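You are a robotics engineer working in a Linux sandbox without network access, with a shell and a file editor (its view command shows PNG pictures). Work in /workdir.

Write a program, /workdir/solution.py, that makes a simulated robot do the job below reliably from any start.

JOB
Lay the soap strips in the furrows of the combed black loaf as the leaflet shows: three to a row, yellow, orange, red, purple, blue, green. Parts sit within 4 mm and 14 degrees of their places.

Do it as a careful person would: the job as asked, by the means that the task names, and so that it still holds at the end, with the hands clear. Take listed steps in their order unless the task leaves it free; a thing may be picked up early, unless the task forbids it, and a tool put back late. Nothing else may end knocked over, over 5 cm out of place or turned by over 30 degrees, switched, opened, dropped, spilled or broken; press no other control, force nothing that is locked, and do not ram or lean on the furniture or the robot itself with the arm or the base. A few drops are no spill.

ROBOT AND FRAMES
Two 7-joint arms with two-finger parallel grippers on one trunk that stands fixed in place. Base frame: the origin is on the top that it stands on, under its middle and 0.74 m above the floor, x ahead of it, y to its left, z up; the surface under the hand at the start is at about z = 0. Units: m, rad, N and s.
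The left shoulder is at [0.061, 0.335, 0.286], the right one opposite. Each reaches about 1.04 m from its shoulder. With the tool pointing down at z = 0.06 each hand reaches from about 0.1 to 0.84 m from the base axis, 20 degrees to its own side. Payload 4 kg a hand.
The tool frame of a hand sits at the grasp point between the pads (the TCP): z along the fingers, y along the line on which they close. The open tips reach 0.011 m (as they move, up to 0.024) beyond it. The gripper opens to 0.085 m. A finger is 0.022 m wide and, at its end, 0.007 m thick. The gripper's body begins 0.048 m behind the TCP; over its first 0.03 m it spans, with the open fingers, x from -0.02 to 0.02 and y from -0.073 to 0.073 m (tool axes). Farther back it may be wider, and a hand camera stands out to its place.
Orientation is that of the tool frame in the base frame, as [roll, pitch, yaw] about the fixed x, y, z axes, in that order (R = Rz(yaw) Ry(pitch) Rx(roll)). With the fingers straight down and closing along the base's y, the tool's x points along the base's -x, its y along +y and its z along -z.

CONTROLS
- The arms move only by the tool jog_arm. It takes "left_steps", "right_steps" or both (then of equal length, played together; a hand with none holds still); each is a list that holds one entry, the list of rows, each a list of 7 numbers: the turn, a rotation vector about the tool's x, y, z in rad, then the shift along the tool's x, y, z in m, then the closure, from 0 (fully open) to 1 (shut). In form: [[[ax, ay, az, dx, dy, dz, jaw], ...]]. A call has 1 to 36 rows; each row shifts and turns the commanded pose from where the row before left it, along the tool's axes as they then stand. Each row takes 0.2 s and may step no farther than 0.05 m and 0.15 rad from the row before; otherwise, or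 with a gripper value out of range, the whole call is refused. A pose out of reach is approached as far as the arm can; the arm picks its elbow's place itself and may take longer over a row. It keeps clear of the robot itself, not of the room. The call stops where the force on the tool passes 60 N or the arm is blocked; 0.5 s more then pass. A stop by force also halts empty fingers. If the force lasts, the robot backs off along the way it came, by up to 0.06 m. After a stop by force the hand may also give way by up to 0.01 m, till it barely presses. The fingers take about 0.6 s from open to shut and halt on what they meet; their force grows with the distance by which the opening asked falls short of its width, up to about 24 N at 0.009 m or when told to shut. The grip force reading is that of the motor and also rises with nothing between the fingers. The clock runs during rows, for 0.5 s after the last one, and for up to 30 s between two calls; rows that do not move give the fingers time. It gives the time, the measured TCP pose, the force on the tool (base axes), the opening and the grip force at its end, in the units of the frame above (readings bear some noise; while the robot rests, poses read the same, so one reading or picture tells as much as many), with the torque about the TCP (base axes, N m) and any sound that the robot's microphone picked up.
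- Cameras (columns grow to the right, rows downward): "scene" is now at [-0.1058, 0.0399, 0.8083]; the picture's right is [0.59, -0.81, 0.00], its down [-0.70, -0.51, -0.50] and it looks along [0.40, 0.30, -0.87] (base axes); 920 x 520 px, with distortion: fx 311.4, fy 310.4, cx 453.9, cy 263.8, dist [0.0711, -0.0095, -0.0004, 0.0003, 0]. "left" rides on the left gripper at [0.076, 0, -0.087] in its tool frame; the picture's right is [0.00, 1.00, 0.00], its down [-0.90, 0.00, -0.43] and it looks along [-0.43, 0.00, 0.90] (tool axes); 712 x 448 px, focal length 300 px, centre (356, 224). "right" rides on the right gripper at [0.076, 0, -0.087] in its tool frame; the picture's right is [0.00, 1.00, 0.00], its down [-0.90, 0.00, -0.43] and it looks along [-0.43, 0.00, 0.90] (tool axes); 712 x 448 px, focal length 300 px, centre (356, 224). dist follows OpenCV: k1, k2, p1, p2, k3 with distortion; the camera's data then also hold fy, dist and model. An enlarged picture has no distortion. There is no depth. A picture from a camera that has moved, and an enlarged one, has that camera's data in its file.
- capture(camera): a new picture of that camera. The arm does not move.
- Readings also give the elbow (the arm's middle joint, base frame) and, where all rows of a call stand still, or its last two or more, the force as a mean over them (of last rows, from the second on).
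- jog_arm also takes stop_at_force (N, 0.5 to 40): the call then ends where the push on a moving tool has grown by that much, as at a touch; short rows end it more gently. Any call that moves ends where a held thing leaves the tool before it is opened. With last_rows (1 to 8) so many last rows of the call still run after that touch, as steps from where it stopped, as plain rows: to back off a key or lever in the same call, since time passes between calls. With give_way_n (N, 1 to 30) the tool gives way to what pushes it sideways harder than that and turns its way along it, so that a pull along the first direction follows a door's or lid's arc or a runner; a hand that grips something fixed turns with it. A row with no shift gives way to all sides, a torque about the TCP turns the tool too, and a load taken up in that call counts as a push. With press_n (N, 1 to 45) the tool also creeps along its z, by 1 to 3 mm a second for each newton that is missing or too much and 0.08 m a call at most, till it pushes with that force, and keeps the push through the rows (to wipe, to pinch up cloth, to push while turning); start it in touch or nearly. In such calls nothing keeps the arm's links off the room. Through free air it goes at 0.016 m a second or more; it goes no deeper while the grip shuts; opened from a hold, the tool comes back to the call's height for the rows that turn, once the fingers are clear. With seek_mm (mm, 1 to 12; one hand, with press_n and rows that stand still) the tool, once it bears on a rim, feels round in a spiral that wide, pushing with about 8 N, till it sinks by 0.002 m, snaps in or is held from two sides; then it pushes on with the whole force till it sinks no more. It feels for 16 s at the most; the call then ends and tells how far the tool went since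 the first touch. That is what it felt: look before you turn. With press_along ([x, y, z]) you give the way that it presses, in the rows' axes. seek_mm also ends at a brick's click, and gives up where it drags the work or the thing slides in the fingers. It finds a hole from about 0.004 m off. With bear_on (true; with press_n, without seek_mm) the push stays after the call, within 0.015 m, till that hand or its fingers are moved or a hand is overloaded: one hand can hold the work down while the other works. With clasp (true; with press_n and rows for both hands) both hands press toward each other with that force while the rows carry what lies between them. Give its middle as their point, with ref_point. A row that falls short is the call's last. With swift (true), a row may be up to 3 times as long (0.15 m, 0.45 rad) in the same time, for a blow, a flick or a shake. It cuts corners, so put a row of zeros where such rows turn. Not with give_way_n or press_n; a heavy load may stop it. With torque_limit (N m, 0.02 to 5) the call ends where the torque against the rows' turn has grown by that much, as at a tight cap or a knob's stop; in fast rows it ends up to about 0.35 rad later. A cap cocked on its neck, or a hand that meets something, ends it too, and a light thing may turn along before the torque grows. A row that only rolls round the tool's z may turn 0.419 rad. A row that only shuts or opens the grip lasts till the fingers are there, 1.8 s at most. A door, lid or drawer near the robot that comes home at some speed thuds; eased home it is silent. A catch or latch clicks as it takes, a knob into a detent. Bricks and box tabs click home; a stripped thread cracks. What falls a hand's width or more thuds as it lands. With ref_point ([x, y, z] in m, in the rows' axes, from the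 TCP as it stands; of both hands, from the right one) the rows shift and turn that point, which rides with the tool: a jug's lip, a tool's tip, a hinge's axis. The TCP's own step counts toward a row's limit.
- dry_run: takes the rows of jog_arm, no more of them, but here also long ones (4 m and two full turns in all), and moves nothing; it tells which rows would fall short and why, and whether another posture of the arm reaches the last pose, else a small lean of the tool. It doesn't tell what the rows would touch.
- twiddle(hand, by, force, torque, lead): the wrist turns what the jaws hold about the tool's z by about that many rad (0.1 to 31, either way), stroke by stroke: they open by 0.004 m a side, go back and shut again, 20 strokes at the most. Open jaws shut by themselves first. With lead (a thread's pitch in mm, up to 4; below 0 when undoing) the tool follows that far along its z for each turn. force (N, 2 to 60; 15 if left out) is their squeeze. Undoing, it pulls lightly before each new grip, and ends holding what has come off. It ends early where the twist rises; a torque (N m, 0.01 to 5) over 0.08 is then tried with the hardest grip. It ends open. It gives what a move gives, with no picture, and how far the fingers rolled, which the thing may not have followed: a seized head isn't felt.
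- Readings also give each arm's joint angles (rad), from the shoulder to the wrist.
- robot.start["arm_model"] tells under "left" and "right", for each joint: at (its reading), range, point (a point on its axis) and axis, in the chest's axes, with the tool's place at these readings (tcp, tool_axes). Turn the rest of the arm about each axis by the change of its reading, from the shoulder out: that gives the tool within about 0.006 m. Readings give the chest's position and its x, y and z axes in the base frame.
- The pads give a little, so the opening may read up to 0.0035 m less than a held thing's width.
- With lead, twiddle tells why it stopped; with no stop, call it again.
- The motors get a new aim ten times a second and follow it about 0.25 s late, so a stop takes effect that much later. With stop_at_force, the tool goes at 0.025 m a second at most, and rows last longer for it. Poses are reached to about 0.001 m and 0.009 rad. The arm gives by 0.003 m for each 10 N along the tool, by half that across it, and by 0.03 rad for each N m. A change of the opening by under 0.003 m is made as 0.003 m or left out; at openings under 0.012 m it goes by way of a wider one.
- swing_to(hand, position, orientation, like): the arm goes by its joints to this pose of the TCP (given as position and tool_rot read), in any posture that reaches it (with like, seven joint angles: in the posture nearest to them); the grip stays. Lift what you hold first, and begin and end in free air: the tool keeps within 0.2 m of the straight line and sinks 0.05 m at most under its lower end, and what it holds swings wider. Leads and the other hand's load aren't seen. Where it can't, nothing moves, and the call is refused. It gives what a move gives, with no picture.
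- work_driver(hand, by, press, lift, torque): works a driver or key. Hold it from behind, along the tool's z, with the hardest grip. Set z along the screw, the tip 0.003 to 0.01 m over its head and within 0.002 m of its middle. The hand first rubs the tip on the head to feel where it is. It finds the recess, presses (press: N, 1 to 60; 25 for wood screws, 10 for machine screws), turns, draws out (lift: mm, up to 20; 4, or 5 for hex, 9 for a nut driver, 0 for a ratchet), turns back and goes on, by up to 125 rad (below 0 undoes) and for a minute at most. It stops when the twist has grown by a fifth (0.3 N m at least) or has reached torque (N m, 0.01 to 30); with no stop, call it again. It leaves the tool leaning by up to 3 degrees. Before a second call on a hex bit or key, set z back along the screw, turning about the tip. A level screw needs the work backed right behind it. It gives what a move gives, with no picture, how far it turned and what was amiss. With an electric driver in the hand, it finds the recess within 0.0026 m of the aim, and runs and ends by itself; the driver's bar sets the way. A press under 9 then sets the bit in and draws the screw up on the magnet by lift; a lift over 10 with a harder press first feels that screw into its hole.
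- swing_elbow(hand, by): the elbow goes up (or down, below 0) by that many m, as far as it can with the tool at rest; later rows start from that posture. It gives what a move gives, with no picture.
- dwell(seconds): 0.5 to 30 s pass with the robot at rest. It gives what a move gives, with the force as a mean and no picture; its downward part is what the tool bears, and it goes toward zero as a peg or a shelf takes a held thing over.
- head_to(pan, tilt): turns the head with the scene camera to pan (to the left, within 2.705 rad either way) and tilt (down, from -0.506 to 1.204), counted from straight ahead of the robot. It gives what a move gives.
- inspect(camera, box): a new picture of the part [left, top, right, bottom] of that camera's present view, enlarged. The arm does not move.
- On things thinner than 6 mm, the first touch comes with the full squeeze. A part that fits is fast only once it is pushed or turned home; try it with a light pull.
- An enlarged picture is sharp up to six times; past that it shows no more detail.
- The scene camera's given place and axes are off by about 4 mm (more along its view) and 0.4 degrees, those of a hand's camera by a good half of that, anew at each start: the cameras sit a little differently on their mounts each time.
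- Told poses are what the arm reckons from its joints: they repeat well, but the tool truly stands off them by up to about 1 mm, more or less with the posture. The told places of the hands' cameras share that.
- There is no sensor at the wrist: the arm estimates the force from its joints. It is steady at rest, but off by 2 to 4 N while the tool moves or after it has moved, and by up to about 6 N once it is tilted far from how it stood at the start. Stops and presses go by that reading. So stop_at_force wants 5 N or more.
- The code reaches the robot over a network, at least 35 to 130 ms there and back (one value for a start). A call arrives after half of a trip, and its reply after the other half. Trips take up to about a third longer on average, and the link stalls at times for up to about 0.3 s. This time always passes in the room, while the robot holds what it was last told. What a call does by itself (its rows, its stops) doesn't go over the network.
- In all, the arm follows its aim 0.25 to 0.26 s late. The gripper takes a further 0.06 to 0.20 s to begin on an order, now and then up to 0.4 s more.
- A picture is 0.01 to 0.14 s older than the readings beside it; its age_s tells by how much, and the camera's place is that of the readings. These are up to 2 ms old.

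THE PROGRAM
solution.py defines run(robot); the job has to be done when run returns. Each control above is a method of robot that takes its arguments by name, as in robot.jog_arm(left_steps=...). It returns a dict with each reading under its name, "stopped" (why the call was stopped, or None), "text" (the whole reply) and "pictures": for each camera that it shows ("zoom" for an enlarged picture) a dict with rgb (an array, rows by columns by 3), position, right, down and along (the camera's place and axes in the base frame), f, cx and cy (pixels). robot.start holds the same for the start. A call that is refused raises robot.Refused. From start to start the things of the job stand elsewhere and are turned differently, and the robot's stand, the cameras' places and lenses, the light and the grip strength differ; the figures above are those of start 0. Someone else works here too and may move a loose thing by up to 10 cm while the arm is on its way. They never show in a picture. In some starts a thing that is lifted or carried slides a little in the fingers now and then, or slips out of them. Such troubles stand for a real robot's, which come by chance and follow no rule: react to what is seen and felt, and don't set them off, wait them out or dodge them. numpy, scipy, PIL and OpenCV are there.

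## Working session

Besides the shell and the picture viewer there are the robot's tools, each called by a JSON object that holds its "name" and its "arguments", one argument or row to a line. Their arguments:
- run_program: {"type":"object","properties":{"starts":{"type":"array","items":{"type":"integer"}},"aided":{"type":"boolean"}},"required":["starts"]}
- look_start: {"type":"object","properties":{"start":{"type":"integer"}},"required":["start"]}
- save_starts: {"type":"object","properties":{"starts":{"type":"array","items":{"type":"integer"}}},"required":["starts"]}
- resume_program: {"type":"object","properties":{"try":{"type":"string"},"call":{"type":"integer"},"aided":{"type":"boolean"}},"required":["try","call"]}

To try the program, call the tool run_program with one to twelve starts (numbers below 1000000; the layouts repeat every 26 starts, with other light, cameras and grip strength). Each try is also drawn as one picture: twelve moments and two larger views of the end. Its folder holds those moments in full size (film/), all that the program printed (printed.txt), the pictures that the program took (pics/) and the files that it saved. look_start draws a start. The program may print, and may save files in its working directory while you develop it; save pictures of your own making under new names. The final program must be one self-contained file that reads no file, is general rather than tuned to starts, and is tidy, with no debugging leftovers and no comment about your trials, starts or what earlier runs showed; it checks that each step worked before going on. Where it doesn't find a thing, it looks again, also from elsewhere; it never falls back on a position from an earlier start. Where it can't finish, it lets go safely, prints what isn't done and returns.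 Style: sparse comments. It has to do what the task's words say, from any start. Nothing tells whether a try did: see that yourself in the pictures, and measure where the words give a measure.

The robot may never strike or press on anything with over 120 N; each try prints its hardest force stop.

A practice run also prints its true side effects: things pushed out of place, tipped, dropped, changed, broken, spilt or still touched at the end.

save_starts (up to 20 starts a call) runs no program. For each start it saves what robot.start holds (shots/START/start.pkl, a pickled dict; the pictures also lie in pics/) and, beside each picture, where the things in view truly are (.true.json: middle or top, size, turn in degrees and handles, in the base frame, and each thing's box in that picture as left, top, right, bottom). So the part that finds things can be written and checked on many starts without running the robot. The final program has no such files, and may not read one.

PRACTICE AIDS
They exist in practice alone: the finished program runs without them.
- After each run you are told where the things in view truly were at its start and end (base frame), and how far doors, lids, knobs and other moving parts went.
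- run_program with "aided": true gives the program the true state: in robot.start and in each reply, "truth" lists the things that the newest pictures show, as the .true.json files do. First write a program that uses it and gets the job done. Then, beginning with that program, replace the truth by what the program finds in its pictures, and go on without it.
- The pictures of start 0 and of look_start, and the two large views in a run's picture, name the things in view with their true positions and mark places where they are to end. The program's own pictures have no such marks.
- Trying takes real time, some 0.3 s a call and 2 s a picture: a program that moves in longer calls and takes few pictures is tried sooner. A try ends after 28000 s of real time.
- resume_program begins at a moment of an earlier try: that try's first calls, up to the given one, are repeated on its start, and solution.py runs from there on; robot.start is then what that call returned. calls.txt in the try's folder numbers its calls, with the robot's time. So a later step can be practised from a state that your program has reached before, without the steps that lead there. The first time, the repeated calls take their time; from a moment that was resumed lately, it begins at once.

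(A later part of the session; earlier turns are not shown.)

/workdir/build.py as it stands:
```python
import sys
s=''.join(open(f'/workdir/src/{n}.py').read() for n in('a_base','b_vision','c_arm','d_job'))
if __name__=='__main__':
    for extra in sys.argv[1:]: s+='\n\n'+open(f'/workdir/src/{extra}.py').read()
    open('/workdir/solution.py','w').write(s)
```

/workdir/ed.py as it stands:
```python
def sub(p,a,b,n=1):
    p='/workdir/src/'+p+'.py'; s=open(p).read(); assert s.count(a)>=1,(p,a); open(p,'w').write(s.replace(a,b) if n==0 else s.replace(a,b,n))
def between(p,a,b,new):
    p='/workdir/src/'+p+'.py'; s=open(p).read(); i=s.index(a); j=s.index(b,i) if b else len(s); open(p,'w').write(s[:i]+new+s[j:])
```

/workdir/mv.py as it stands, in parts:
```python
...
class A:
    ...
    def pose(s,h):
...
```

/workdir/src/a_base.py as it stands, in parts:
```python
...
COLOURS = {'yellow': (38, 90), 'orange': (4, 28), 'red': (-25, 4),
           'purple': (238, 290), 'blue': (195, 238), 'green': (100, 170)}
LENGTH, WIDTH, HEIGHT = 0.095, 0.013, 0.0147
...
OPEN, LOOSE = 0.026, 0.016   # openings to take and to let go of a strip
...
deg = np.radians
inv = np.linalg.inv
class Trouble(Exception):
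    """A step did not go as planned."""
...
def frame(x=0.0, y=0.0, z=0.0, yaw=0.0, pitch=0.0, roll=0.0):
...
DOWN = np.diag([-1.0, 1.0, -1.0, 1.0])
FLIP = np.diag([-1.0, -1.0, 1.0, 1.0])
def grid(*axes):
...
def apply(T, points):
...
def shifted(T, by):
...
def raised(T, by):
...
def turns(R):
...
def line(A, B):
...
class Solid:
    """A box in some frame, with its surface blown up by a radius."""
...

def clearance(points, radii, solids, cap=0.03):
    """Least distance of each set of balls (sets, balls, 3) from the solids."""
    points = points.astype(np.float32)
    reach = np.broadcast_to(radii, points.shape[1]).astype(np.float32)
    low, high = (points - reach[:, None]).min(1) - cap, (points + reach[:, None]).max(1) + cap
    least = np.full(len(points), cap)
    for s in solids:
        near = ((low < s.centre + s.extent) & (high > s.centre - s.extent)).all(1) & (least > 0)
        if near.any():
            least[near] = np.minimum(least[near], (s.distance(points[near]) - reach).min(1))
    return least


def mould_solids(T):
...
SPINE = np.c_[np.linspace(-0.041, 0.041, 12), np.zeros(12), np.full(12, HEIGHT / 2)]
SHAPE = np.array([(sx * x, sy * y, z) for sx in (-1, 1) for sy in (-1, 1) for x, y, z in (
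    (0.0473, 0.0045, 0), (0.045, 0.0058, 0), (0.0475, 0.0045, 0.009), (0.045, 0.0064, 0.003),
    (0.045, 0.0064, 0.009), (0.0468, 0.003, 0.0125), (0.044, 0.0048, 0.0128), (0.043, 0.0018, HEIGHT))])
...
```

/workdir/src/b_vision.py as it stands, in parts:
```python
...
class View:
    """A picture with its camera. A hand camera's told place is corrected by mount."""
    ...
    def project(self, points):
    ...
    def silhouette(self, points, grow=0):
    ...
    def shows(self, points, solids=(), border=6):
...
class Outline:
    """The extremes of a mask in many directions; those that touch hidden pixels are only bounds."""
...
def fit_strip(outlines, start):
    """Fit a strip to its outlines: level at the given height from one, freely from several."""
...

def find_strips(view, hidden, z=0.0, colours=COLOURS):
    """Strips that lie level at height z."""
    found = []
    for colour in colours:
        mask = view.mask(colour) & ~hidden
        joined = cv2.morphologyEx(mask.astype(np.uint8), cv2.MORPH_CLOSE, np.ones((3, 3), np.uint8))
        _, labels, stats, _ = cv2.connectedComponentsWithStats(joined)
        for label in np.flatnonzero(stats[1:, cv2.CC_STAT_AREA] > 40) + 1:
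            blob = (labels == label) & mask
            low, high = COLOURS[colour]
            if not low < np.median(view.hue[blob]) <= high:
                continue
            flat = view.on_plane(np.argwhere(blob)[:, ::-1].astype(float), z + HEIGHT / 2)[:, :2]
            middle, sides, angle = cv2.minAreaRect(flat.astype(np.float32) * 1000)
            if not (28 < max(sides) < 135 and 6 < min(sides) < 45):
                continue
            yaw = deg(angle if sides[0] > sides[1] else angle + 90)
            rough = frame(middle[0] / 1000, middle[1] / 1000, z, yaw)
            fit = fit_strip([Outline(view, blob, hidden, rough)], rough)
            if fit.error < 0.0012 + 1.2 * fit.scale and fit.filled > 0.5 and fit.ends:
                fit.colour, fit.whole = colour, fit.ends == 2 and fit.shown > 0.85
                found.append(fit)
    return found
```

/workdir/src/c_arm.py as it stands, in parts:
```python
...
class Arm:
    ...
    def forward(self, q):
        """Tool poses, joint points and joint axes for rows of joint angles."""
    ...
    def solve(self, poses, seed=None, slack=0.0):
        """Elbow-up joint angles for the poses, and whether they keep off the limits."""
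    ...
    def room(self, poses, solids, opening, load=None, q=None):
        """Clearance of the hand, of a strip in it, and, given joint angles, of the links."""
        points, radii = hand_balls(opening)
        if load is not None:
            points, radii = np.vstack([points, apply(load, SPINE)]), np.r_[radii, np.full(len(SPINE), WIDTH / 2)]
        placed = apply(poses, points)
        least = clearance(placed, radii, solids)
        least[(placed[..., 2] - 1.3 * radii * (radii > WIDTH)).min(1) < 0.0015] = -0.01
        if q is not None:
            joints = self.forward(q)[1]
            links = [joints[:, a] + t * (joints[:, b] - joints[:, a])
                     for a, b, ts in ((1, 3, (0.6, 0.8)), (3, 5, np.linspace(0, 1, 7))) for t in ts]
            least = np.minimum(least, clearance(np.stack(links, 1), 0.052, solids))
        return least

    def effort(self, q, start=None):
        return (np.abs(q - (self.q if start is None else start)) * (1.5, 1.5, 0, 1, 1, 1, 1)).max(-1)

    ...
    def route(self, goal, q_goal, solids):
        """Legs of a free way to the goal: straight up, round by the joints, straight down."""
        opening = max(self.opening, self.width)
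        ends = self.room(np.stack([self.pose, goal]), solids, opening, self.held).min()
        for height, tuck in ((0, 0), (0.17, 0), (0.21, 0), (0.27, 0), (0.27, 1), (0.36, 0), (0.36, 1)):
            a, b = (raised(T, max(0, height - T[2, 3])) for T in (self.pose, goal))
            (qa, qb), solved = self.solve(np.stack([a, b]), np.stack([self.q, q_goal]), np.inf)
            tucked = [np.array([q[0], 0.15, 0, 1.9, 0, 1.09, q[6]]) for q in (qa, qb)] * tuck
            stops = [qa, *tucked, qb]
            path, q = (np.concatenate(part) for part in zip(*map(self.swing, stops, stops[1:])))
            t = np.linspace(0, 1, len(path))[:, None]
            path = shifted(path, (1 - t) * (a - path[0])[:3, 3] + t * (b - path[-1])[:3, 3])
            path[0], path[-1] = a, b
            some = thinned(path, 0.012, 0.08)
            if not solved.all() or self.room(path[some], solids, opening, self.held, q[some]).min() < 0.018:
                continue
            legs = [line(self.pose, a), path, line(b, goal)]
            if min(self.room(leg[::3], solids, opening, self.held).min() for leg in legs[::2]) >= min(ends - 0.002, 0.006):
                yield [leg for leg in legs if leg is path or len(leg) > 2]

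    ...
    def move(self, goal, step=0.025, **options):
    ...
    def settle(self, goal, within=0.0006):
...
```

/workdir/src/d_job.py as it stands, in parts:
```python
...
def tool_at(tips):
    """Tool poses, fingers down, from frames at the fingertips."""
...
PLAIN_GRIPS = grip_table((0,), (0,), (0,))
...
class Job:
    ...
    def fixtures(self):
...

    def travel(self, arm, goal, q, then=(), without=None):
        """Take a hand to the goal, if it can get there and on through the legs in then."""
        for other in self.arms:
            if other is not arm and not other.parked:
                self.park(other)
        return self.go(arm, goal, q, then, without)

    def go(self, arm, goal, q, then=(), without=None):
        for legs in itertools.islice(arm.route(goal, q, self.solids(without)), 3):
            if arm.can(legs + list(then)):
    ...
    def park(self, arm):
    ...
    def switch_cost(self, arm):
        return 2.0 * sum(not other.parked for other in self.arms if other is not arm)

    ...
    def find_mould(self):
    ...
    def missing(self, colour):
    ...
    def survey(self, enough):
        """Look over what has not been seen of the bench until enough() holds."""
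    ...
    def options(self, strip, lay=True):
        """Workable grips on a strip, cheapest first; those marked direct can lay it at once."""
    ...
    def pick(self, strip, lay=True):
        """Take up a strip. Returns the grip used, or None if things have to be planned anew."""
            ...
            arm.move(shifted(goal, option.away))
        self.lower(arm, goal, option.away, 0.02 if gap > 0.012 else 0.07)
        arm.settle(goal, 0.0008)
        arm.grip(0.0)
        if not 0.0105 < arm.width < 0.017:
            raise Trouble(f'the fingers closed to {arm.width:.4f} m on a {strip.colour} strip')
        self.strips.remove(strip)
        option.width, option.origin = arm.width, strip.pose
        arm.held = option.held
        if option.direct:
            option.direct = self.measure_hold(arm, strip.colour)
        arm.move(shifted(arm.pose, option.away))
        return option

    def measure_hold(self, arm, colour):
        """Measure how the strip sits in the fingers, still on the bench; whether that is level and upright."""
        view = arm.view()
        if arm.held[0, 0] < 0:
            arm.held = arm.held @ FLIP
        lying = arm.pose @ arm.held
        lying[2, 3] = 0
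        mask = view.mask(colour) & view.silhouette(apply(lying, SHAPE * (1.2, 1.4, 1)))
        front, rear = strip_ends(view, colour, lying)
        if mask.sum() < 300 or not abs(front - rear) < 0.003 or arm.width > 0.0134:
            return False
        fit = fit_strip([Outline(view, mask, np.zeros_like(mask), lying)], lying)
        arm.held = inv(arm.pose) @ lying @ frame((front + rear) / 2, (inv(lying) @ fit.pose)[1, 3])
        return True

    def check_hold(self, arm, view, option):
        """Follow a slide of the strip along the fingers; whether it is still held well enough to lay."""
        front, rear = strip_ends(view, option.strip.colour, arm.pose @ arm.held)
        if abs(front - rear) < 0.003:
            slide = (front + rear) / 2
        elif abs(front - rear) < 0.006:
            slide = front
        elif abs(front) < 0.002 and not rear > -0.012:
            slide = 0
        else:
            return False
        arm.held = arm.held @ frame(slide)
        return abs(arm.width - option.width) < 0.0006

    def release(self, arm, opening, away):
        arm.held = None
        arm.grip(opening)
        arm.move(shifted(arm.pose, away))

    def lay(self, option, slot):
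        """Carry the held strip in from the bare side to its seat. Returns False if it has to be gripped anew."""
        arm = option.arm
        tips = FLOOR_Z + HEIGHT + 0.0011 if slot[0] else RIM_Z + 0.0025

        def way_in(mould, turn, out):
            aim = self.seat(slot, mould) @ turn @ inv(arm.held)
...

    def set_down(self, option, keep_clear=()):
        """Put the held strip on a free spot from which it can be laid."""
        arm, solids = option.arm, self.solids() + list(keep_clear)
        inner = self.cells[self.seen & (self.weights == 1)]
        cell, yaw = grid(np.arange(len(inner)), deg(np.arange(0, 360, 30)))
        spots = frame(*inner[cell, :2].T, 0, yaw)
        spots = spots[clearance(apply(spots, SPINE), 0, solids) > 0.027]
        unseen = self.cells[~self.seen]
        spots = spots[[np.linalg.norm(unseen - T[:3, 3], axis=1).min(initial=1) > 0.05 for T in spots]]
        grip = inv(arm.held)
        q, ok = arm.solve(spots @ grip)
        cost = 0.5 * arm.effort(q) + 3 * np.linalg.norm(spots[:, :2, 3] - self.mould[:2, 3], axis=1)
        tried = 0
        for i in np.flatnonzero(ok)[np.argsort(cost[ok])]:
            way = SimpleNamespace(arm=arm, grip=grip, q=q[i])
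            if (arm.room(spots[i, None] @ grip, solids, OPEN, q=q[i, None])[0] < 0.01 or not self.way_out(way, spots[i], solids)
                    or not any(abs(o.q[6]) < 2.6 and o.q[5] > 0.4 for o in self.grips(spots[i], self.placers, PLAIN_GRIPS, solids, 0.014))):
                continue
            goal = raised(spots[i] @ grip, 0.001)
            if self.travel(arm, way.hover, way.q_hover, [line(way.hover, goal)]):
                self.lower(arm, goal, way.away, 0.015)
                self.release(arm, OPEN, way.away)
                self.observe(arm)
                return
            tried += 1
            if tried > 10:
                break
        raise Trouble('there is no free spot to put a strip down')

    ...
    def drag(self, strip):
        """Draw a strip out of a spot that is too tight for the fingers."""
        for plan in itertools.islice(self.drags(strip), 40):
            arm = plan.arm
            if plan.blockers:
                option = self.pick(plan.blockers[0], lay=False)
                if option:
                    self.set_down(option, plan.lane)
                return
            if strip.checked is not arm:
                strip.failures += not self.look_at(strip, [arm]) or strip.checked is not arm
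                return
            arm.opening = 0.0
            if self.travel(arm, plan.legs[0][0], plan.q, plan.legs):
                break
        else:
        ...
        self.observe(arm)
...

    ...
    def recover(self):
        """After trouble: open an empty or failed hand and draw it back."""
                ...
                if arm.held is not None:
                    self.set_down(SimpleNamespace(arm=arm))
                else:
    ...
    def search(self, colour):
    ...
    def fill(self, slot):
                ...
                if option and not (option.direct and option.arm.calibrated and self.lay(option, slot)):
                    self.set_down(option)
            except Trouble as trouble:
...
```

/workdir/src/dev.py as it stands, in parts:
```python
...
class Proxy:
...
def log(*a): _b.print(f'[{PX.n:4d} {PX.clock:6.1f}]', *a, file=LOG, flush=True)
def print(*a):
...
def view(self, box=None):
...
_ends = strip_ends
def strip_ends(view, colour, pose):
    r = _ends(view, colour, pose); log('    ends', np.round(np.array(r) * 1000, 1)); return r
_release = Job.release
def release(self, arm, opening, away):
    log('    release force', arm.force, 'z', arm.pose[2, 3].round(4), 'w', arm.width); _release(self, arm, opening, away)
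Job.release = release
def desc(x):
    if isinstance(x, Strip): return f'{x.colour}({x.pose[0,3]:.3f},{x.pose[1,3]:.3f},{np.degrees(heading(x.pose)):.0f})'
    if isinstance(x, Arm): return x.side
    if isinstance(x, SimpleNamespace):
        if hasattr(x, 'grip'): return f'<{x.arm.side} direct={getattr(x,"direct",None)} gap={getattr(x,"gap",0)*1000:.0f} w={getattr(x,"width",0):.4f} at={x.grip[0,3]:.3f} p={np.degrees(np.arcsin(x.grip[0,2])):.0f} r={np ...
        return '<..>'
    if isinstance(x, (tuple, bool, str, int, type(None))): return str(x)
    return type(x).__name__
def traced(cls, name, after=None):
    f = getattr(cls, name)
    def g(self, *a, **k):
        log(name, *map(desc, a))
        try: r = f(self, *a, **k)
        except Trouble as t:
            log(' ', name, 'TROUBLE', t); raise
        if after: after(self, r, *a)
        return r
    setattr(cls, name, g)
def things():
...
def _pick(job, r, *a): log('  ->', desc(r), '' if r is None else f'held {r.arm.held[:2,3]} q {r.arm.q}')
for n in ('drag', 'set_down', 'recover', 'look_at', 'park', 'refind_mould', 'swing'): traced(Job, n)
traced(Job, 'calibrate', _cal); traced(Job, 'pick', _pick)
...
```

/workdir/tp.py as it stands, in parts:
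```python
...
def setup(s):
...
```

```bash
cd /workdir && awk '/judge \(1, 2\)/{f=1} f' runs/020_start3/log.txt | cut -c1-170 | head -24; echo ...; awk '/judge \(4, 2\)/{f=1} f' runs/020_start3/log.txt | cut -c1-170 | head -24; cat tp.py | head -50
```

```text
[ 255  386.2]   judge (1, 2) [-1.4 -2.4] true [-0.6  2.1] z 0.099 yaw 90.0 tilt 0 mould [0.3897 0.2808] 0.18
[ 255  386.2]   -> True
[ 255  386.2] pick red(0.262,0.118,18)
[ 262  395.1]     ends [-0.2  1.8]
[ 263  396.8]   -> <left direct=True gap=14 w=0.0128 at=0.000 p=0 r=0> held [ 0.0008 -0.0003] q [ 0.721  0.284 -0.113  2.258  0.052  0.6    1.951]
[ 263  396.8] lay <left direct=True gap=14 w=0.0128 at=0.000 p=0 r=0> (2, 0)
[ 266  401.0]     ends [-0.8 13.2]
[ 266  401.0]   -> False
[ 266  401.0] set_down <left direct=True gap=14 w=0.0128 at=0.000 p=0 r=0>
[ 270  407.3]     release force [-0.5 -0.2 -0.2] z 0.0325 w 0.0128
[ 273  410.3] pick red(0.420,0.011,90)
[ 280  416.6]     ends [-1.6  0.2]
[ 281  418.4]   -> <left direct=True gap=20 w=0.0128 at=0.000 p=0 r=0> held [-0.0007 -0.0004] q [ 0.81   0.604  0.134  1.665 -0.101  0.876  0.925]
[ 281  418.4] lay <left direct=True gap=20 w=0.0128 at=0.000 p=0 r=0> (2, 0)
[ 284  421.5]     ends [-0.8 13. ]
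[ 284  421.5]   -> False
[ 284  421.5] set_down <left direct=True gap=20 w=0.0128 at=0.000 p=0 r=0>
[ 288  428.4]     release force [-0.4 -0.1 -0.6] z 0.0323 w 0.0128
[ 291  431.2] pick red(0.270,0.011,30)
[ 298  437.5]     ends [-0.2  1.4]
[ 299  439.3]   -> <left direct=True gap=30 w=0.0128 at=0.000 p=0 r=0> held [ 0.0006 -0.0002] q [ 0.887  0.436 -0.131  1.991  0.084  0.717  1.548]
[ 299  439.3] lay <left direct=True gap=30 w=0.0128 at=0.000 p=0 r=0> (2, 0)
[ 302  443.0]     ends [-1. 13.]
[ 302  443.0]   -> False
...
[1844 2393.8]   judge (4, 2) [ nan 14.8] true [-1.4  0.2] z 0.099 yaw -90.0 tilt 0 mould [0.3897 0.2808] 0.05
[1844 2393.8]   -> True
[1844 2393.8] pick green(0.276,0.511,18)
[1851 2403.0]     ends [-2.   0.8]
[1852 2404.8]   -> <left direct=True gap=17 w=0.0128 at=0.000 p=0 r=0> held [-0.0006 -0.0003] q [-0.845  0.265 -0.173  2.295  0.084  0.585  0.307]
[1852 2404.8] lay <left direct=True gap=17 w=0.0128 at=0.000 p=0 r=0> (5, 0)
[1855 2409.7]     ends [-0.6 15.6]
[1855 2409.7]   -> False
[1855 2409.7] set_down <left direct=True gap=17 w=0.0128 at=0.000 p=0 r=0>
[1859 2417.3]     release force [-1.9  0.5  0.2] z 0.0323 w 0.0128
[1862 2420.6] pick green(0.449,0.550,150)
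[1871 2428.9]     ends [-1.2  1.2]
[1872 2430.6]   -> <left direct=True gap=18 w=0.0128 at=0.000 p=0 r=0> held [ 0.     -0.0003] q [-0.766  0.579 -0.374  1.775  0.279  0.834  0.798]
[1872 2430.6] lay <left direct=True gap=18 w=0.0128 at=0.000 p=0 r=0> (5, 0)
[1875 2434.8]     ends [-1.  15.4]
[1875 2434.8]   -> False
[1875 2434.8] set_down <left direct=True gap=18 w=0.0128 at=0.000 p=0 r=0>
[1879 2442.1]     release force [-1.   1.3  0.4] z 0.032 w 0.0128
[1882 2444.9] pick green(0.450,0.551,150)
[1889 2451.5]     ends [-1.2  0.6]
[1890 2453.2]   -> <left direct=True gap=19 w=0.0128 at=0.000 p=0 r=0> held [-0.0003 -0.0004] q [-0.775  0.585 -0.379  1.766  0.274  0.841  0.792]
[1890 2453.2] lay <left direct=True gap=19 w=0.0128 at=0.000 p=0 r=0> (5, 0)
[1893 2457.3]     ends [-1.  15.2]
[1893 2457.3]   -> False
# offline planner check on true layouts
import pickle,time,truth,build,sys
exec(build.s)
def setup(s):
    S=pickle.load(open(f'shots/{s}/start.pkl','rb')); job=Job(SimpleNamespace(start=S))
    job.mould=job.bench=frame(*truth.mould(s))
    corners=np.stack([job.seat(slot) for slot in itertools.product((0,5),(0,2))])
    for arm in job.arms:
        ok=[arm.solve(tool_at(raised(corners@turn,z)))[1] for turn in(np.eye(4),FLIP) for z in(.01,.1)]
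        if np.all(np.reshape(ok,(2,2,4)).all(1).any(0)): job.placers.append(arm)
    job.arms[0].calibrated=True
    for c,x,y,a in truth.strips(s):
        t=Strip(c); t.pose=frame(x,y,0,deg(a)); job.strips.append(t)
    return job
if __name__=='__main__':
  for s in map(int,sys.argv[1:]):
    job=setup(s); t0=time.time(); out=[]
    for t in job.strips:
        o=next(job.options(t),None); rel=np.round((inv(job.mould)@t.pose)[:2,3],3)
        if o is None:
            t1=time.time(); p=next(job.drags(t),None)
            out.append(f'\n   STUCK {t.colour} {rel} {np.degrees(heading(t.pose)):.0f} '+(f'drag {p.arm.side} {np.round(p.move[:2],3)} blockers {len(p.blockers)} cost {p.cost:.1f} {time.time()-t1:.1f}s' if p else 'NONE')+'\n  ')
        else: out.append(o.arm.side[0]+('' if o.direct else '*')+(f'({o.gap*1000:.0f})' if o.gap<.009 else '')+('' if abs(o.grip[0,2])<.01 else f'p{np.degrees(np.arcsin(o.grip[0,2])):.0f}'))
    print(s,len(job.placers),f'{time.time()-t0:.1f}s',*out)
```

```bash
cd /workdir && cat > src/x_probe.py <<'E'
import re
def run(robot):
    global PX
    PX = Proxy(robot); job = Job(PX); L, R = job.arms
    def dry(arm, poses):
        rows = []; last = arm.pose
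        for p in poses:
            c, last = inv(last) @ p, p
            rows.append([*map(float, turns(c[:3, :3])), *map(float, c[:3, 3]), 0.7])
        return robot.dry_run(**{arm.side + '_steps': [rows]})['text']
    job.park(L); log('left', L.q, L.forward(L.q[None])[1][0][[1, 3, 5]])
    for z in (0.03, 0.12, 0.21):
        for ang in (-80, -45, -10):
            d = np.array([np.cos(deg(ang)), np.sin(deg(ang))])
            for yaw in (0, 180):
                rs = np.arange(0.3, 0.07, -0.01)
                P = [frame(*(L.base + r * d), z, deg(ang + yaw)) @ DOWN for r in rs]
                if yaw == 180: P = [frame(*(L.base + .3 * d), z, deg(ang + 90)) @ DOWN] + P
                t = dry(R, P); m = re.search(r'row (\d+): ([^;]*)', t)
                if m:
                    k = int(m[1]) - 1; q, ok = R.solve(P[k][None]); J = R.forward(q)[1][0]
                    log(z, ang, yaw, 'r', np.linalg.norm(P[k][:2, 3] - L.base).round(3), m[2], 'cam in' if (P[k][:2, 0] @ d) < 0 else 'cam out')
                else: log(z, ang, yaw, t[:80])
    for centre, yaw in (((0.42, 0.0, 0.25), 0), ((0.36, 0.0, 0.3), 180)):
        S = frame(*centre, deg(yaw)); sg = 1 if yaw == 0 else -1
        job.park(R)
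        A = S @ tool_at(frame(roll=-sg * deg(45)))
        q, ok = L.solve(A[None]); L.opening = 0.013
        log('A', q, ok, job.go(L, A, q[0]))
        for flip in (0, np.pi):
            B = S @ tool_at(frame(-0.03, roll=sg * deg(45)) @ frame(yaw=flip))
            pre = B @ frame(z=-0.12); q, ok = R.solve(pre[None]); R.opening = OPEN
            log('B', q, ok, job.go(R, pre, q[0]))
            for off in (-0.03, -0.025, 0.03, -0.05):
                B = S @ tool_at(frame(off, roll=sg * deg(45)) @ frame(yaw=flip))
                log('  off', off, dry(R, [B @ frame(z=-k) for k in np.arange(0.12, -0.001, -0.01)])[:200])
            B = S @ tool_at(frame(-0.03, roll=sg * deg(45)) @ frame(yaw=flip))
            try: R.move(B)
            except Trouble as t: log(t)
            log('  at', (inv(B) @ R.pose)[:3, 3]); R.view(); L.view()
            R.move(pre)
        job.park(R); job.park(L)
E
python build.py dev x_probe
```

```text
(no output)
```

{"name": "run_program", "arguments": {
  "starts": [2]
}}

```text
start 2: the program ran to its end; ended at 87 s after 76 calls; force stops 0; side effects: none; picture: runs/022_start2/film.png
truly, at the start (base frame, m): yellow soap strip middle [0.238, 0.054, 0.007], turned 8.0 degrees; yellow soap strip middle [0.192, 0.386, 0.007], turned -157.0 degrees; yellow soap strip middle [0.38, 0.31, 0.007], turned -12.0 degrees; orange soap strip middle [0.264, 0.249, 0.007], turned 161.0 degrees; orange soap strip middle [0.124, 0.069, 0.007], turned -119.0 degrees; orange soap strip middle [0.387, -0.151, 0.007], turned 6.0 degrees; red soap strip middle [0.302, -0.225, 0.007], turned 104.0 degrees; red soap strip middle [0.258, 0.182, 0.007], turned 5.0 degrees; red soap strip middle [0.441, -0.256, 0.007],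 turned -173.0 degrees; purple soap strip middle [0.076, 0.237, 0.007], turned -155.0 degrees; purple soap strip middle [0.504, 0.344, 0.007], turned 4.0 degrees; purple soap strip middle [0.123, -0.045, 0.007], turned 108.0 degrees; blue soap strip middle [0.216, -0.076, 0.007], turned 12.0 degrees; blue soap strip middle [0.116, -0.18, 0.007], turned -103.0 degrees; blue soap strip middle [0.449, -0.2, 0.007], turned 20.0 degrees; green soap strip middle [0.206, -0.214, 0.007], turned -159.0 degrees
truly, at the end (base frame, m): yellow soap strip middle [0.238, 0.054, 0.007], turned 8.0 degrees; yellow soap strip middle [0.192, 0.386, 0.007], turned -157.0 degrees; yellow soap strip middle [0.38, 0.31, 0.007], turned -12.0 degrees; orange soap strip middle [0.264, 0.249, 0.007], turned 161.0 degrees; orange soap strip middle [0.124, 0.069, 0.007], turned -119.0 degrees; orange soap strip middle [0.387, -0.151, 0.007], turned 6.0 degrees; red soap strip middle [0.302, -0.225, 0.007], turned 104.0 degrees; red soap strip middle [0.258, 0.182, 0.007], turned 5.0 degrees; red soap strip middle [0.441, -0.256, 0.007], turned -173.0 degrees; purple soap strip middle [0.076, 0.237, 0.007], turned -155.0 degrees; purple soap strip middle [0.504, 0.344, 0.007], turned 4.0 degrees; purple soap strip middle [0.123, -0.045, 0.007], turned 108.0 degrees; blue soap strip middle [0.216, -0.076, 0.007], turned 12.0 degrees; blue soap strip middle [0.116, -0.18, 0.007], turned -103.0 degrees; blue soap strip middle [0.449, -0.2, 0.007], turned 20.0 degrees; green soap strip middle [0.206, -0.214, 0.007], turned -159.0 degrees
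```

```bash
cd /workdir && cut -c1-230 runs/022_start2/log.txt
```

```text
[   0    0.0] park left
[   2    4.3] left [-1.527  0.543 -0.674  1.164  0.326  1.538  1.965] [[0.0547 0.3303 0.2858]
 [0.0626 0.5442 0.6481]
 [0.2588 0.7899 0.6401]]
[   2    4.3] 0.03 -80 0 r 0.14 the arm would meet the robot's body cam in
[   2    4.3] 0.03 -80 180 r 0.1 the arm would meet the robot's body cam out
[   2    4.3] 0.03 -45 0 r 0.14 the arm would meet the robot's body cam in
[   2    4.3] 0.03 -45 180 r 0.3 joint 7 at its end (1 is at the shoulder) cam out
[   2    4.3] 0.03 -10 0 r 0.15 the arm would meet the robot's body cam in
[   2    4.3] 0.03 -10 180 r 0.3 joint 7 at its end (1 is at the shoulder) cam out
[   2    4.3] 0.12 -80 0 r 0.14 the arm would meet the other arm cam in
[   2    4.3] 0.12 -80 180 r 0.1 the arm would meet the robot's body cam out
[   2    4.3] 0.12 -45 0 r 0.15 the arm would meet the other arm cam in
[   2    4.3] 0.12 -45 180 r 0.3 joint 6, 7 at its end (1 is at the shoulder) cam out
[   2    4.3] 0.12 -10 0 r 0.15 the arm would meet the other arm cam in
[   2    4.3] 0.12 -10 180 r 0.3 joint 7 at its end (1 is at the shoulder) cam out
[   2    4.3] 0.21 -80 0 r 0.14 the arm would meet the other arm cam in
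[   2    4.3] 0.21 -80 180 r 0.1 the arm would meet the other arm cam out
[   2    4.3] 0.21 -45 0 r 0.15 the arm would meet the other arm cam in
[   2    4.3] 0.21 -45 180 r 0.3 joint 6, 7 at its end (1 is at the shoulder) cam out
[   2    4.3] 0.21 -10 0 r 0.15 the arm would meet the other arm cam in
[   2    4.3] 0.21 -10 180 r 0.3 joint 7 at its end (1 is at the shoulder) cam in
[   2    4.3] park right
[   6   20.0] A [[ 0.2529  0.3128  0.      1.9489 -1.0076  0.9439 -2.7426]] [ True] True
[   8   27.2] B [[ 0.0227  0.1073  0.      1.9019 -0.8403  1.2502 -2.8362]] [ True] True
[   8   27.2]   off -0.03 every row is in reach
[   8   27.2]   off -0.025 every row is in reach
[   8   27.2]   off 0.03 every row is in reach
[   8   27.2]   off -0.05 every row is in reach
[   9   29.6]   at [ 0.     -0.0002 -0.0004]
[  14   37.8] B [[ 0.023   0.1075  0.      1.9013 -0.8403  1.2502  0.3049]] [ True] True
[  14   37.8]   off -0.03 every row is in reach
[  14   37.8]   off -0.025 every row is in reach
[  14   37.8]   off 0.03 every row is in reach
[  14   37.8]   off -0.05 every row is in reach
[  15   40.2]   at [-0.0003 -0.0006  0.0001]
[  18   42.5] park right
[  20   46.0] park left
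[  22   51.6] park right
[  26   58.4] A [[ 0.3001  0.1156  0.      2.0192 -0.9472  0.9832  0.2448]] [ True] True
[  28   62.1] B [[ 0.023   0.0646  0.      1.7796 -0.8075  1.3622  0.1798]] [ True] True
[  28   62.1]   off -0.03 every row is in reach
[  28   62.1]   off -0.025 every row is in reach
[  28   62.1]   off 0.03 every row is in reach
[  28   62.1]   off -0.05 every row is in reach
[  29   64.6]   at [ 0.0002 -0.0001 -0.0008]
[  34   72.8] B [[ 0.0227  0.0644  0.      1.7802 -0.8075  1.3622 -2.9613]] [ True] True
[  34   72.8]   off -0.03 every row is in reach
[  34   72.8]   off -0.025 every row is in reach
[  34   72.8]   off 0.03 every row is in reach
[  34   72.8]   off -0.05 every row is in reach
[  35   75.2]   at [-0.0004 -0.0005  0.    ]
[  38   77.3] park right
[  40   81.0] park left
```

```bash
cd /workdir
python - <<'E'
from ed import *
between('b_vision','def strip_ends','def find_strips','''def strip_ends(view, colour, pose):
    """How far a strip's two ends stand off along its axis, the +x end first; nan where none shows."""
    mask = view.mask(colour).astype(np.float32)
    pixels = view.project(apply(pose, SHAPE))
    axis = np.diff(view.project(apply(pose, SPINE[[0, -1]])), axis=0)[0]
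    steps, offsets = np.arange(-0.018, 0.02, 0.0002), []
    for sign in (1, -1):
        x, _, z = SHAPE[np.argmax(sign * pixels @ axis)]
        along, across = np.meshgrid(x + sign * (steps - 0.0007), np.linspace(-0.0055, 0.0055, 15))
        band = view.project(apply(pose, np.stack([along, across, np.full_like(along, z)], -1)))
        inside = map_coordinates(mask, band[..., ::-1].transpose(2, 0, 1), order=1).mean(0) > 0.15
        offsets.append(sign * min(steps[:-1][inside[:-1] & ~inside[1:]], key=abs, default=np.nan))
    return np.array(offsets)


def slide(view, colour, pose):
    """How far a strip lies along its axis from this pose; nan if its ends do not tell."""
    ends = strip_ends(view, colour, pose)
    if abs(ends[0] - ends[1]) < 0.003:
        return ends.mean()
    return 0.0 if (abs(ends) < 0.002).any() else np.nan


''')
sub('a_base','''def clearance(''','''def capsule(a, b, radius):
    along = b - a
    T = frame(*a, np.arctan2(along[1], along[0]), -np.arctan2(along[2], np.hypot(*along[:2])))
    return Solid(T, 0, np.linalg.norm(along), 0, 0, 0, 0, radius)


def clearance(''')
sub('c_arm','''    def effort(self''','''    def body(self):
        shoulder, elbow, wrist = self.forward(self.q[None])[1][0, [1, 3, 5]]
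        return [capsule(shoulder, elbow, 0.055), capsule(elbow, wrist, 0.055),
                capsule(wrist, apply(self.pose, [(0, 0, -0.11)])[0], 0.05),
                Solid(self.pose, -0.025, 0.1, -0.065, 0.065, -0.18, -0.05),
                Solid(self.pose, -0.05, 0.05, -0.03, 0.03, -0.05, 0.03)]

    def effort(self''')
sub('c_arm','''        for height, tuck in ((0, 0), (0.17, 0), (0.21, 0), (0.27, 0), (0.27, 1), (0.36, 0), (0.36, 1)):
            a, b = (raised(T, max(0, height - T[2, 3])) for T in (self.pose, goal))
''','''        inward = np.r_[self.base - self.pose[:2, 3], 0]
        for height, back, tuck in ((0, 0, 0), (0.17, 0, 0), (0.21, 0, 0), (0.19, 0.2, 0), (0.27, 0, 0), (0.27, 0.3, 0),
                                   (0.27, 0, 1), (0.36, 0, 0), (0.36, 0.3, 1), (0.36, 0, 1)):
            a, b = (raised(T, max(0, height - T[2, 3])) for T in (self.pose, goal))
            a = shifted(a, back * inward)
''')
sub('d_job','''        for other in self.arms:
            if other is not arm and not other.parked:
                self.park(other)
        return self.go(arm, goal, q, then, without)

    def go(self, arm, goal, q, then=(), without=None):
        for legs in itertools.islice(arm.route(goal, q, self.solids(without)), 3):''','''        if not self.other(arm).parked:
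            self.park(self.other(arm))
        return self.go(arm, goal, q, then)

    def go(self, arm, goal, q, then=()):
        for legs in itertools.islice(arm.route(goal, q, self.solids() + self.other(arm).body()), 5):''')
sub('d_job','def travel(self, arm, goal, q, then=(), without=None):','''def other(self, arm):
        return self.arms[arm is self.arms[0]]

    def travel(self, arm, goal, q, then=()):''')
sub('d_job',"return 2.0 * sum(not other.parked for other in self.arms if other is not arm)","return 0.0 if self.other(arm).parked else 2.0")
between('d_job','    def measure_hold','    def release','''    def measure_hold(self, arm, colour):
        """Measure how the strip sits in the fingers, still on the bench; whether that could be done."""
        view = arm.view()
        lying = arm.pose @ arm.held
        lying[2, 3] = 0
        mask = view.mask(colour) & view.silhouette(apply(lying, SHAPE * (1.2, 1.4, 1)))
        along = slide(view, colour, lying)
        if mask.sum() < 300 or np.isnan(along):
            return False
        fit = fit_strip([Outline(view, mask, np.zeros_like(mask), lying)], lying)
        arm.held = inv(arm.pose) @ lying @ frame(along, (inv(lying) @ fit.pose)[1, 3])
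        return True

    def check_hold(self, arm, view, option):
        """Follow a slide of the strip along the fingers; whether it is still held well enough to lay."""
        along = slide(view, option.strip.colour, arm.pose @ arm.held)
        if abs(along) > 0.001:
            arm.held = arm.held @ frame(along)
        return abs(arm.width - option.width) < 0.0006 and not np.isnan(along)

    def hand_over(self, arm, side):
        """Pass the held strip to the other hand, which comes at it from this side (+1 or -1 along its y)."""
        taker, solids = self.other(arm), self.solids()
        turned = arm.held @ frame(z=WIDTH / 2, roll=-side * np.pi / 2) @ frame(z=-HEIGHT / 2)
        spots = self.cells[self.weights == 1][::3]
        spots = spots[clearance(spots[:, None], 0, mould_solids(self.mould), 0.1) > 0.08]
        spot, z, yaw, lean = grid(np.arange(len(spots)), (0.1, 0.17, 0.24), deg(np.arange(0, 360, 30)), deg((30, 45, 60)))
        gives = frame(*spots[spot, :2].T, z, yaw, roll=side * lean) @ inv(arm.held)
        q, ok = arm.solve(gives)
        gives, q, z = gives[ok], q[ok], z[ok]
        gripped = inv(arm.held)[0, 3]
        grip = tool_at(frame(gripped - np.copysign(0.03, gripped), 0, 0.005, np.array([0, np.pi])))
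        takes = ((gives @ turned)[:, None] @ grip).reshape(-1, 4, 4)
        back = frame(z=-0.09)
        q_take, ok = taker.solve(takes @ back)
        q, z = np.repeat(q, 2, 0), np.repeat(z, 2)
        strain = sum(np.maximum(0, np.abs(a[:, 3:] - (1.4, 0, 1.1, 0)) - (0.8, 1.5, 0.6, 2.4)).sum(1) for a in (q, q_take))
        order = np.flatnonzero(ok)[np.argsort((8 * strain + 8 * z + 0.5 * arm.effort(q))[ok])]
        tries = 0
        for i in order[:300]:
            give, take = gives[i // 2], takes[i]
            ways = [(a, np.stack([T, T @ back]), *a.solve(np.stack([T, T @ back]), seed))
                    for a, T, seed in ((arm, give, q[i]), (taker, take, q_take[i]))]
            if not all(ok.all() and a.room(poses, solids, OPEN, q=joints).min() > 0.025 for a, poses, joints, ok in ways):
                continue
            tries += 1
            taker.opening = OPEN
            if tries > 6:
                break
            if (self.travel(arm, give, q[i], [line(give, give @ back)])
                    and self.go(taker, take @ back, q_take[i], [line(take @ back, take)])):
                take = arm.pose @ turned @ grip[i % 2]
                taker.move(take, 0.015)
                taker.settle(take)
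                taker.grip(0.0)
                if not 0.0105 < taker.width < 0.017:
                    taker.grip(OPEN)
                    taker.move(take @ back)
                    raise Trouble('the other hand missed the strip')
                taker.held = inv(taker.pose) @ arm.pose @ turned
                self.release(arm, OPEN, -0.09 * arm.pose[:3, 2])
                return taker
        raise Trouble('the hands cannot meet')

''')
sub('d_job','''        arm.held = option.held
''','''        arm.held = option.held if option.held[0, 0] > 0 else option.held @ FLIP
''')
sub('d_job','''    def set_down(self, option, keep_clear=()):
        """Put the held strip on a free spot from which it can be laid."""
        arm, solids = option.arm, self.solids() + list(keep_clear)''','''    def set_down(self, arm, keep_clear=()):
        """Put the held strip on a free spot from which it can be laid."""
        solids = self.solids() + list(keep_clear)''')
sub('d_job','self.set_down(option, plan.lane)','self.set_down(option.arm, plan.lane)')
sub('d_job','self.set_down(SimpleNamespace(arm=arm))','self.set_down(arm)')
sub('d_job','self.set_down(option)','self.set_down(option.arm)')
sub('dev',"'refind_mould', 'swing')","'refind_mould', 'swing', 'hand_over')")
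E
cat > src/x_hand.py <<'E'
CAP = 700
def zoom_on(arm, points):
    v = View(dict(rgb=np.zeros((448, 712, 3)), f=299.6, cx=356, cy=224, **dict(zip(('right', 'down', 'along', 'position'), (arm.pose @ arm.camera)[:3].T))), arm.pose, arm.mount)
    px = v.project(points); lo, hi = px.min(0) - 8, px.max(0) + 8
    return arm.view([max(lo[0], 0), max(lo[1], 0), min(hi[0], 712), min(hi[1], 448)])
def state(colour, pose):
    T = [t for t in things() if t['name'].startswith(colour) and np.linalg.norm(t['centre'][:2] - pose[:2, 3]) < .02]
    return T[0]['tilt'] if T else None
_mh = Job.measure_hold
def mh(self, arm, colour):
    r = _mh(self, arm, colour); P = arm.pose @ arm.held
    VIEWS[-1].update(kind='plain', strip=P, colour=colour, state=state(colour, P))
    zoom_on(arm, apply(P, SHAPE)); VIEWS[-1].update(kind='grip', strip=P, colour=colour, state=state(colour, P))
    log('STATE', colour, state(colour, P), 'w', arm.width, r)
    return r
Job.measure_hold = mh
_ap = Job.approach
def ap(self, arm, strip):
    r = _ap(self, arm, strip)
    if r: zoom_on(arm, apply(strip.pose, SHAPE)); VIEWS[-1].update(kind='hover', strip=strip.pose, colour=strip.colour, state=state(strip.colour, strip.pose))
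    return r
Job.approach = ap
def work(self):
    self.find_mould()
    self.survey(lambda: all(self.missing(colour) <= 0 for colour in COLOURS))
    rng = np.random.default_rng(int(abs(self.placers[0].mount[0]) * 1e7))
    for colour in rng.permutation(list(COLOURS)[:5]):
        strip = min((s for s in self.strips if s.colour == colour), key=lambda s: next((o.cost for o in self.options(s)), 99))
        for turn in range(7):
            try:
                before = list(self.strips); option = self.pick(strip)
                if not option:
                    if strip not in self.strips: break
                    continue
                arm = option.arm
                if option.direct:
                    tilt = VIEWS[-1]['state']; side = rng.choice([-1, 1]); VIEWS[-1].update(turn=side)
                    if tilt is not None and tilt < 20 and turn > 2: self.set_down(arm); break
                    arm = self.hand_over(arm, side)
                self.set_down(arm)
            except Trouble as t:
                print(t); self.recover()
            new = [s for s in self.strips if s.colour == colour and (s not in before or s is strip)]
            if not new: break
            strip = new[0]; log('  now', desc(strip), state(colour, strip.pose))
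    for slot in itertools.product(range(6), range(3)): self.laid[slot] = 1
Job.work = work
E
python build.py dev x_hand && cat > t2.py <<'E'
from tp import *
class Stop(Exception): pass
for s in (0,1,2,3,4,9):
    job=setup(s)
    x, y = grid(np.arange(-0.45, 0.31, 0.03), np.arange(-0.57, 0.58, 0.03))
    cells = apply(job.bench, np.c_[x, y, np.full(len(x), 0.012)]); free = clearance(cells[:, None], 0, job.fixtures()) > 0.008
    job.cells=cells[free]; job.weights = np.where((np.hypot(x, y) < 0.42) & (x < 0.17) & (abs(y) < 0.37), 1, 0.1)[free]
    for arm in job.arms:
        for side in (1,-1):
            arm.held=PLAIN_GRIPS[1][0]; arm.held=arm.held if arm.held[0,0]>0 else arm.held@FLIP
            def tr(a,g,q,then=()): print(s,a.side,side,g[:3,3].round(2),g[:3,2].round(2),q.round(1),round(time.time()-t0,1)); raise Stop
            job.travel=tr; t0=time.time()
            try: job.hand_over(arm,side)
            except Stop: pass
            except Trouble as t: print(s,arm.side,side,t)
E
python t2.py
```

```text
0 left 1 [0.32 0.19 0.12] [-0.61 -0.35 -0.71] [ 0.1  0.7  0.   1.8 -0.4  1.3 -1.9] 1.1
0 left -1 [0.48 0.14 0.12] [ 0.   -0.71 -0.71] [-0.1  0.7  0.   1.9 -1.1  0.9  0.9] 1.0
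0 right 1 [0.39 0.18 0.12] [ 0.87 -0.   -0.5 ] [1.4 0.9 0.  1.6 1.4 1.1 2.2] 0.7
0 right -1 [0.24 0.44 0.13] [ 0.    0.5  -0.87] [ 1.3  1.   0.   1.  -0.2  0.7  2. ] 0.6
1 left 1 [0.26 0.27 0.12] [-0.61 -0.35 -0.71] [-0.1  0.6  0.   2.  -0.3  1.2 -1.7] 0.8
1 left -1 [ 0.54 -0.26  0.13] [ 0.   -0.5  -0.87] [ 0.7  1.   0.   0.9 -0.5  0.9 -0.5] 0.6
1 right 1 [ 0.17 -0.09  0.12] [-0.75 -0.43 -0.5 ] [ 0.8  0.9  0.   1.6 -0.3  1.6  1.4] 0.7
1 right -1 [0.3  0.34 0.13] [ 0.    0.5  -0.87] [ 1.1  0.8  0.   1.4 -0.4  0.5  2.3] 0.6
2 left 1 [ 0.31 -0.24  0.12] [ 0.61 -0.35 -0.71] [ 1.4  0.7  0.   1.8  1.5  0.6 -0.6] 0.6
2 left -1 [0.24 0.38 0.12] [ 0.   -0.87 -0.5 ] [-1.1  0.8  0.   2.1 -0.5  1.2  1.5] 0.7
2 right 1 [ 0.26 -0.2   0.12] [-0.75  0.43 -0.5 ] [-0.   0.9  0.   1.9 -0.4  1.4  1.4] 0.8
2 right -1 [0.3  0.34 0.13] [ 0.    0.5  -0.87] [ 1.1  0.8  0.   1.4 -0.4  0.5  2.3] 0.6
3 left 1 [0.2  0.2  0.12] [-0.75 -0.43 -0.5 ] [-0.   0.8  0.   2.1 -0.5  1.2 -1.7] 1.0
3 left -1 [ 0.54 -0.06  0.13] [ 0.   -0.5  -0.87] [ 0.5  0.8  0.   1.5 -0.7  0.8  0. ] 0.6
3 right 1 [ 0.2  -0.07  0.12] [-0.75 -0.43 -0.5 ] [ 0.8  1.   0.   1.5 -0.3  1.7  1.4] 0.6
3 right -1 [0.24 0.45 0.13] [ 0.    0.5  -0.87] [ 1.3  1.   0.   1.  -0.2  0.7  2. ] 0.6
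4 left 1 [0.22 0.39 0.12] [-0.43 -0.75 -0.5 ] [-0.8  0.8  0.   2.  -0.2  1.4 -1.7] 0.7
4 left -1 [ 0.54 -0.06  0.13] [ 0.   -0.5  -0.87] [ 0.5  0.8  0.   1.5 -0.7  0.8  0. ] 0.7
4 right 1 [ 0.2  -0.07  0.12] [-0.75 -0.43 -0.5 ] [ 0.8  1.   0.   1.5 -0.3  1.7  1.4] 0.6
4 right -1 [0.24 0.45 0.13] [ 0.    0.5  -0.87] [ 1.3  1.   0.   1.  -0.2  0.7  2. ] 0.7
9 left 1 [0.22 0.38 0.12] [-0.43 -0.75 -0.5 ] [-0.8  0.8  0.   2.  -0.2  1.4 -1.7] 1.1
9 left -1 [0.48 0.14 0.12] [ 0.   -0.71 -0.71] [-0.1  0.7  0.   1.9 -1.1  0.9  0.9] 1.1
9 right 1 [0.39 0.18 0.12] [ 0.87 -0.   -0.5 ] [1.4 0.9 0.  1.6 1.4 1.1 2.2] 0.9
9 right -1 [0.24 0.44 0.13] [ 0.    0.5  -0.87] [ 1.3  1.   0.   1.  -0.2  0.7  2. ] 0.7
```

```bash
cd /workdir && python - <<'E'
from ed import *
sub('c_arm','''            joints = self.forward(q)[1]
            links = [joints[:, a] + t * (joints[:, b] - joints[:, a])
                     for a, b, ts in ((1, 3, (0.6, 0.8)), (3, 5, np.linspace(0, 1, 7))) for t in ts]
            least = np.minimum(least, clearance(np.stack(links, 1), 0.052, solids))
        return least
''','''            least = np.minimum(least, clearance(self.links(q)[:, 2:], 0.052, solids))
        return least

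    def links(self, q):
        """Points along the upper arm and the forearm."""
        joints = self.forward(q)[1]
        return np.stack([joints[:, a] + t * (joints[:, b] - joints[:, a])
                         for a, b, ts in ((1, 3, (0, 0.3, 0.6, 0.8)), (3, 5, np.linspace(0, 1, 7))) for t in ts], 1)
''')
sub('d_job','''        order = np.flatnonzero(ok)[np.argsort((8 * strain + 8 * z + 0.5 * arm.effort(q))[ok])]
''','''        between = np.linalg.norm(arm.links(q)[:, None] - taker.links(q_take)[:, :, None], axis=-1).min((1, 2))
        ok &= between > 0.22
        order = np.flatnonzero(ok)[np.argsort((8 * strain + 8 * z - 10 * between + 0.3 * arm.effort(q))[ok])]
''')
E
python build.py dev x_hand; python t2.py
```

```text
0 left 1 [0.48 0.14 0.12] [-0.   -0.71 -0.71] [-0.1  0.7  0.   1.9 -1.1  0.9 -2.2] 1.2
0 left -1 [0.48 0.14 0.12] [ 0.   -0.71 -0.71] [-0.1  0.7  0.   1.9 -1.1  0.9  0.9] 1.1
0 right 1 [0.48 0.1  0.12] [ 0.    0.71 -0.71] [ 0.5  0.7  0.   1.8 -1.3  0.7  0.6] 0.7
0 right -1 [0.46 0.16 0.12] [-0.43  0.75 -0.5 ] [ 0.4  1.1  0.   1.3 -1.1  1.3 -2.4] 0.8
1 left 1 [ 0.34 -0.23  0.19] [-0.43 -0.75 -0.5 ] [ 0.7  0.8  0.   1.6 -1.3  1.1 -2.4] 1.1
1 left -1 [ 0.48 -0.14  0.13] [ 0.   -0.5  -0.87] [ 0.6  0.7  0.   1.5 -0.7  0.7 -0.1] 1.0
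1 right 1 [ 0.48 -0.27  0.12] [ 0.    0.71 -0.71] [-0.4  0.7  0.   1.8 -0.8  1.1  1. ] 1.1
1 right -1 [ 0.39 -0.27  0.12] [ 0.    0.71 -0.71] [-0.5  0.6  0.   2.1 -0.8  1.  -2. ] 1.0
2 left 1 [0.42 0.43 0.12] [-0.   -0.71 -0.71] [-0.7  0.8  0.   1.7 -0.6  1.3 -2.1] 1.1
2 left -1 [0.44 0.43 0.12] [ 0.35 -0.61 -0.71] [-0.8  0.6  0.   2.  -0.9  1.   1. ] 1.1
2 right 1 [ 0.48 -0.27  0.12] [ 0.    0.71 -0.71] [-0.4  0.7  0.   1.8 -0.8  1.1  1. ] 1.0
2 right -1 [ 0.39 -0.27  0.12] [ 0.    0.71 -0.71] [-0.5  0.6  0.   2.1 -0.8  1.  -2. ] 0.9
3 left 1 [ 0.48 -0.03  0.12] [-0.   -0.71 -0.71] [ 0.3  0.7  0.   1.9 -1.3  0.8 -2.4] 1.0
3 left -1 [ 0.54 -0.06  0.13] [ 0.   -0.5  -0.87] [ 0.5  0.8  0.   1.5 -0.7  0.8  0. ] 0.9
3 right 1 [ 0.48 -0.07  0.12] [ 0.    0.71 -0.71] [ 0.1  0.7  0.   1.9 -1.2  0.9  0.9] 0.8
3 right -1 [ 0.48 -0.08  0.12] [ 0.    0.87 -0.5 ] [-0.   0.8  0.   2.  -1.3  1.1 -2. ] 0.9
4 left 1 [ 0.48 -0.03  0.12] [-0.   -0.71 -0.71] [ 0.3  0.7  0.   1.9 -1.3  0.8 -2.4] 1.0
4 left -1 [ 0.54 -0.06  0.13] [ 0.   -0.5  -0.87] [ 0.5  0.8  0.   1.5 -0.7  0.8  0. ] 1.1
4 right 1 [ 0.48 -0.07  0.12] [ 0.    0.71 -0.71] [ 0.1  0.7  0.   1.9 -1.2  0.9  0.9] 0.8
4 right -1 [ 0.48 -0.08  0.12] [ 0.    0.87 -0.5 ] [-0.   0.8  0.   2.  -1.3  1.1 -2. ] 0.9
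9 left 1 [0.48 0.14 0.12] [-0.   -0.71 -0.71] [-0.1  0.7  0.   1.9 -1.1  0.9 -2.2] 1.3
9 left -1 [0.48 0.14 0.12] [ 0.   -0.71 -0.71] [-0.1  0.7  0.   1.9 -1.1  0.9  0.9] 1.3
9 right 1 [0.48 0.1  0.12] [ 0.    0.71 -0.71] [ 0.5  0.7  0.   1.8 -1.3  0.7  0.6] 0.8
9 right -1 [0.46 0.16 0.12] [-0.43  0.75 -0.5 ] [ 0.4  1.1  0.   1.3 -1.1  1.3 -2.4] 0.8
```

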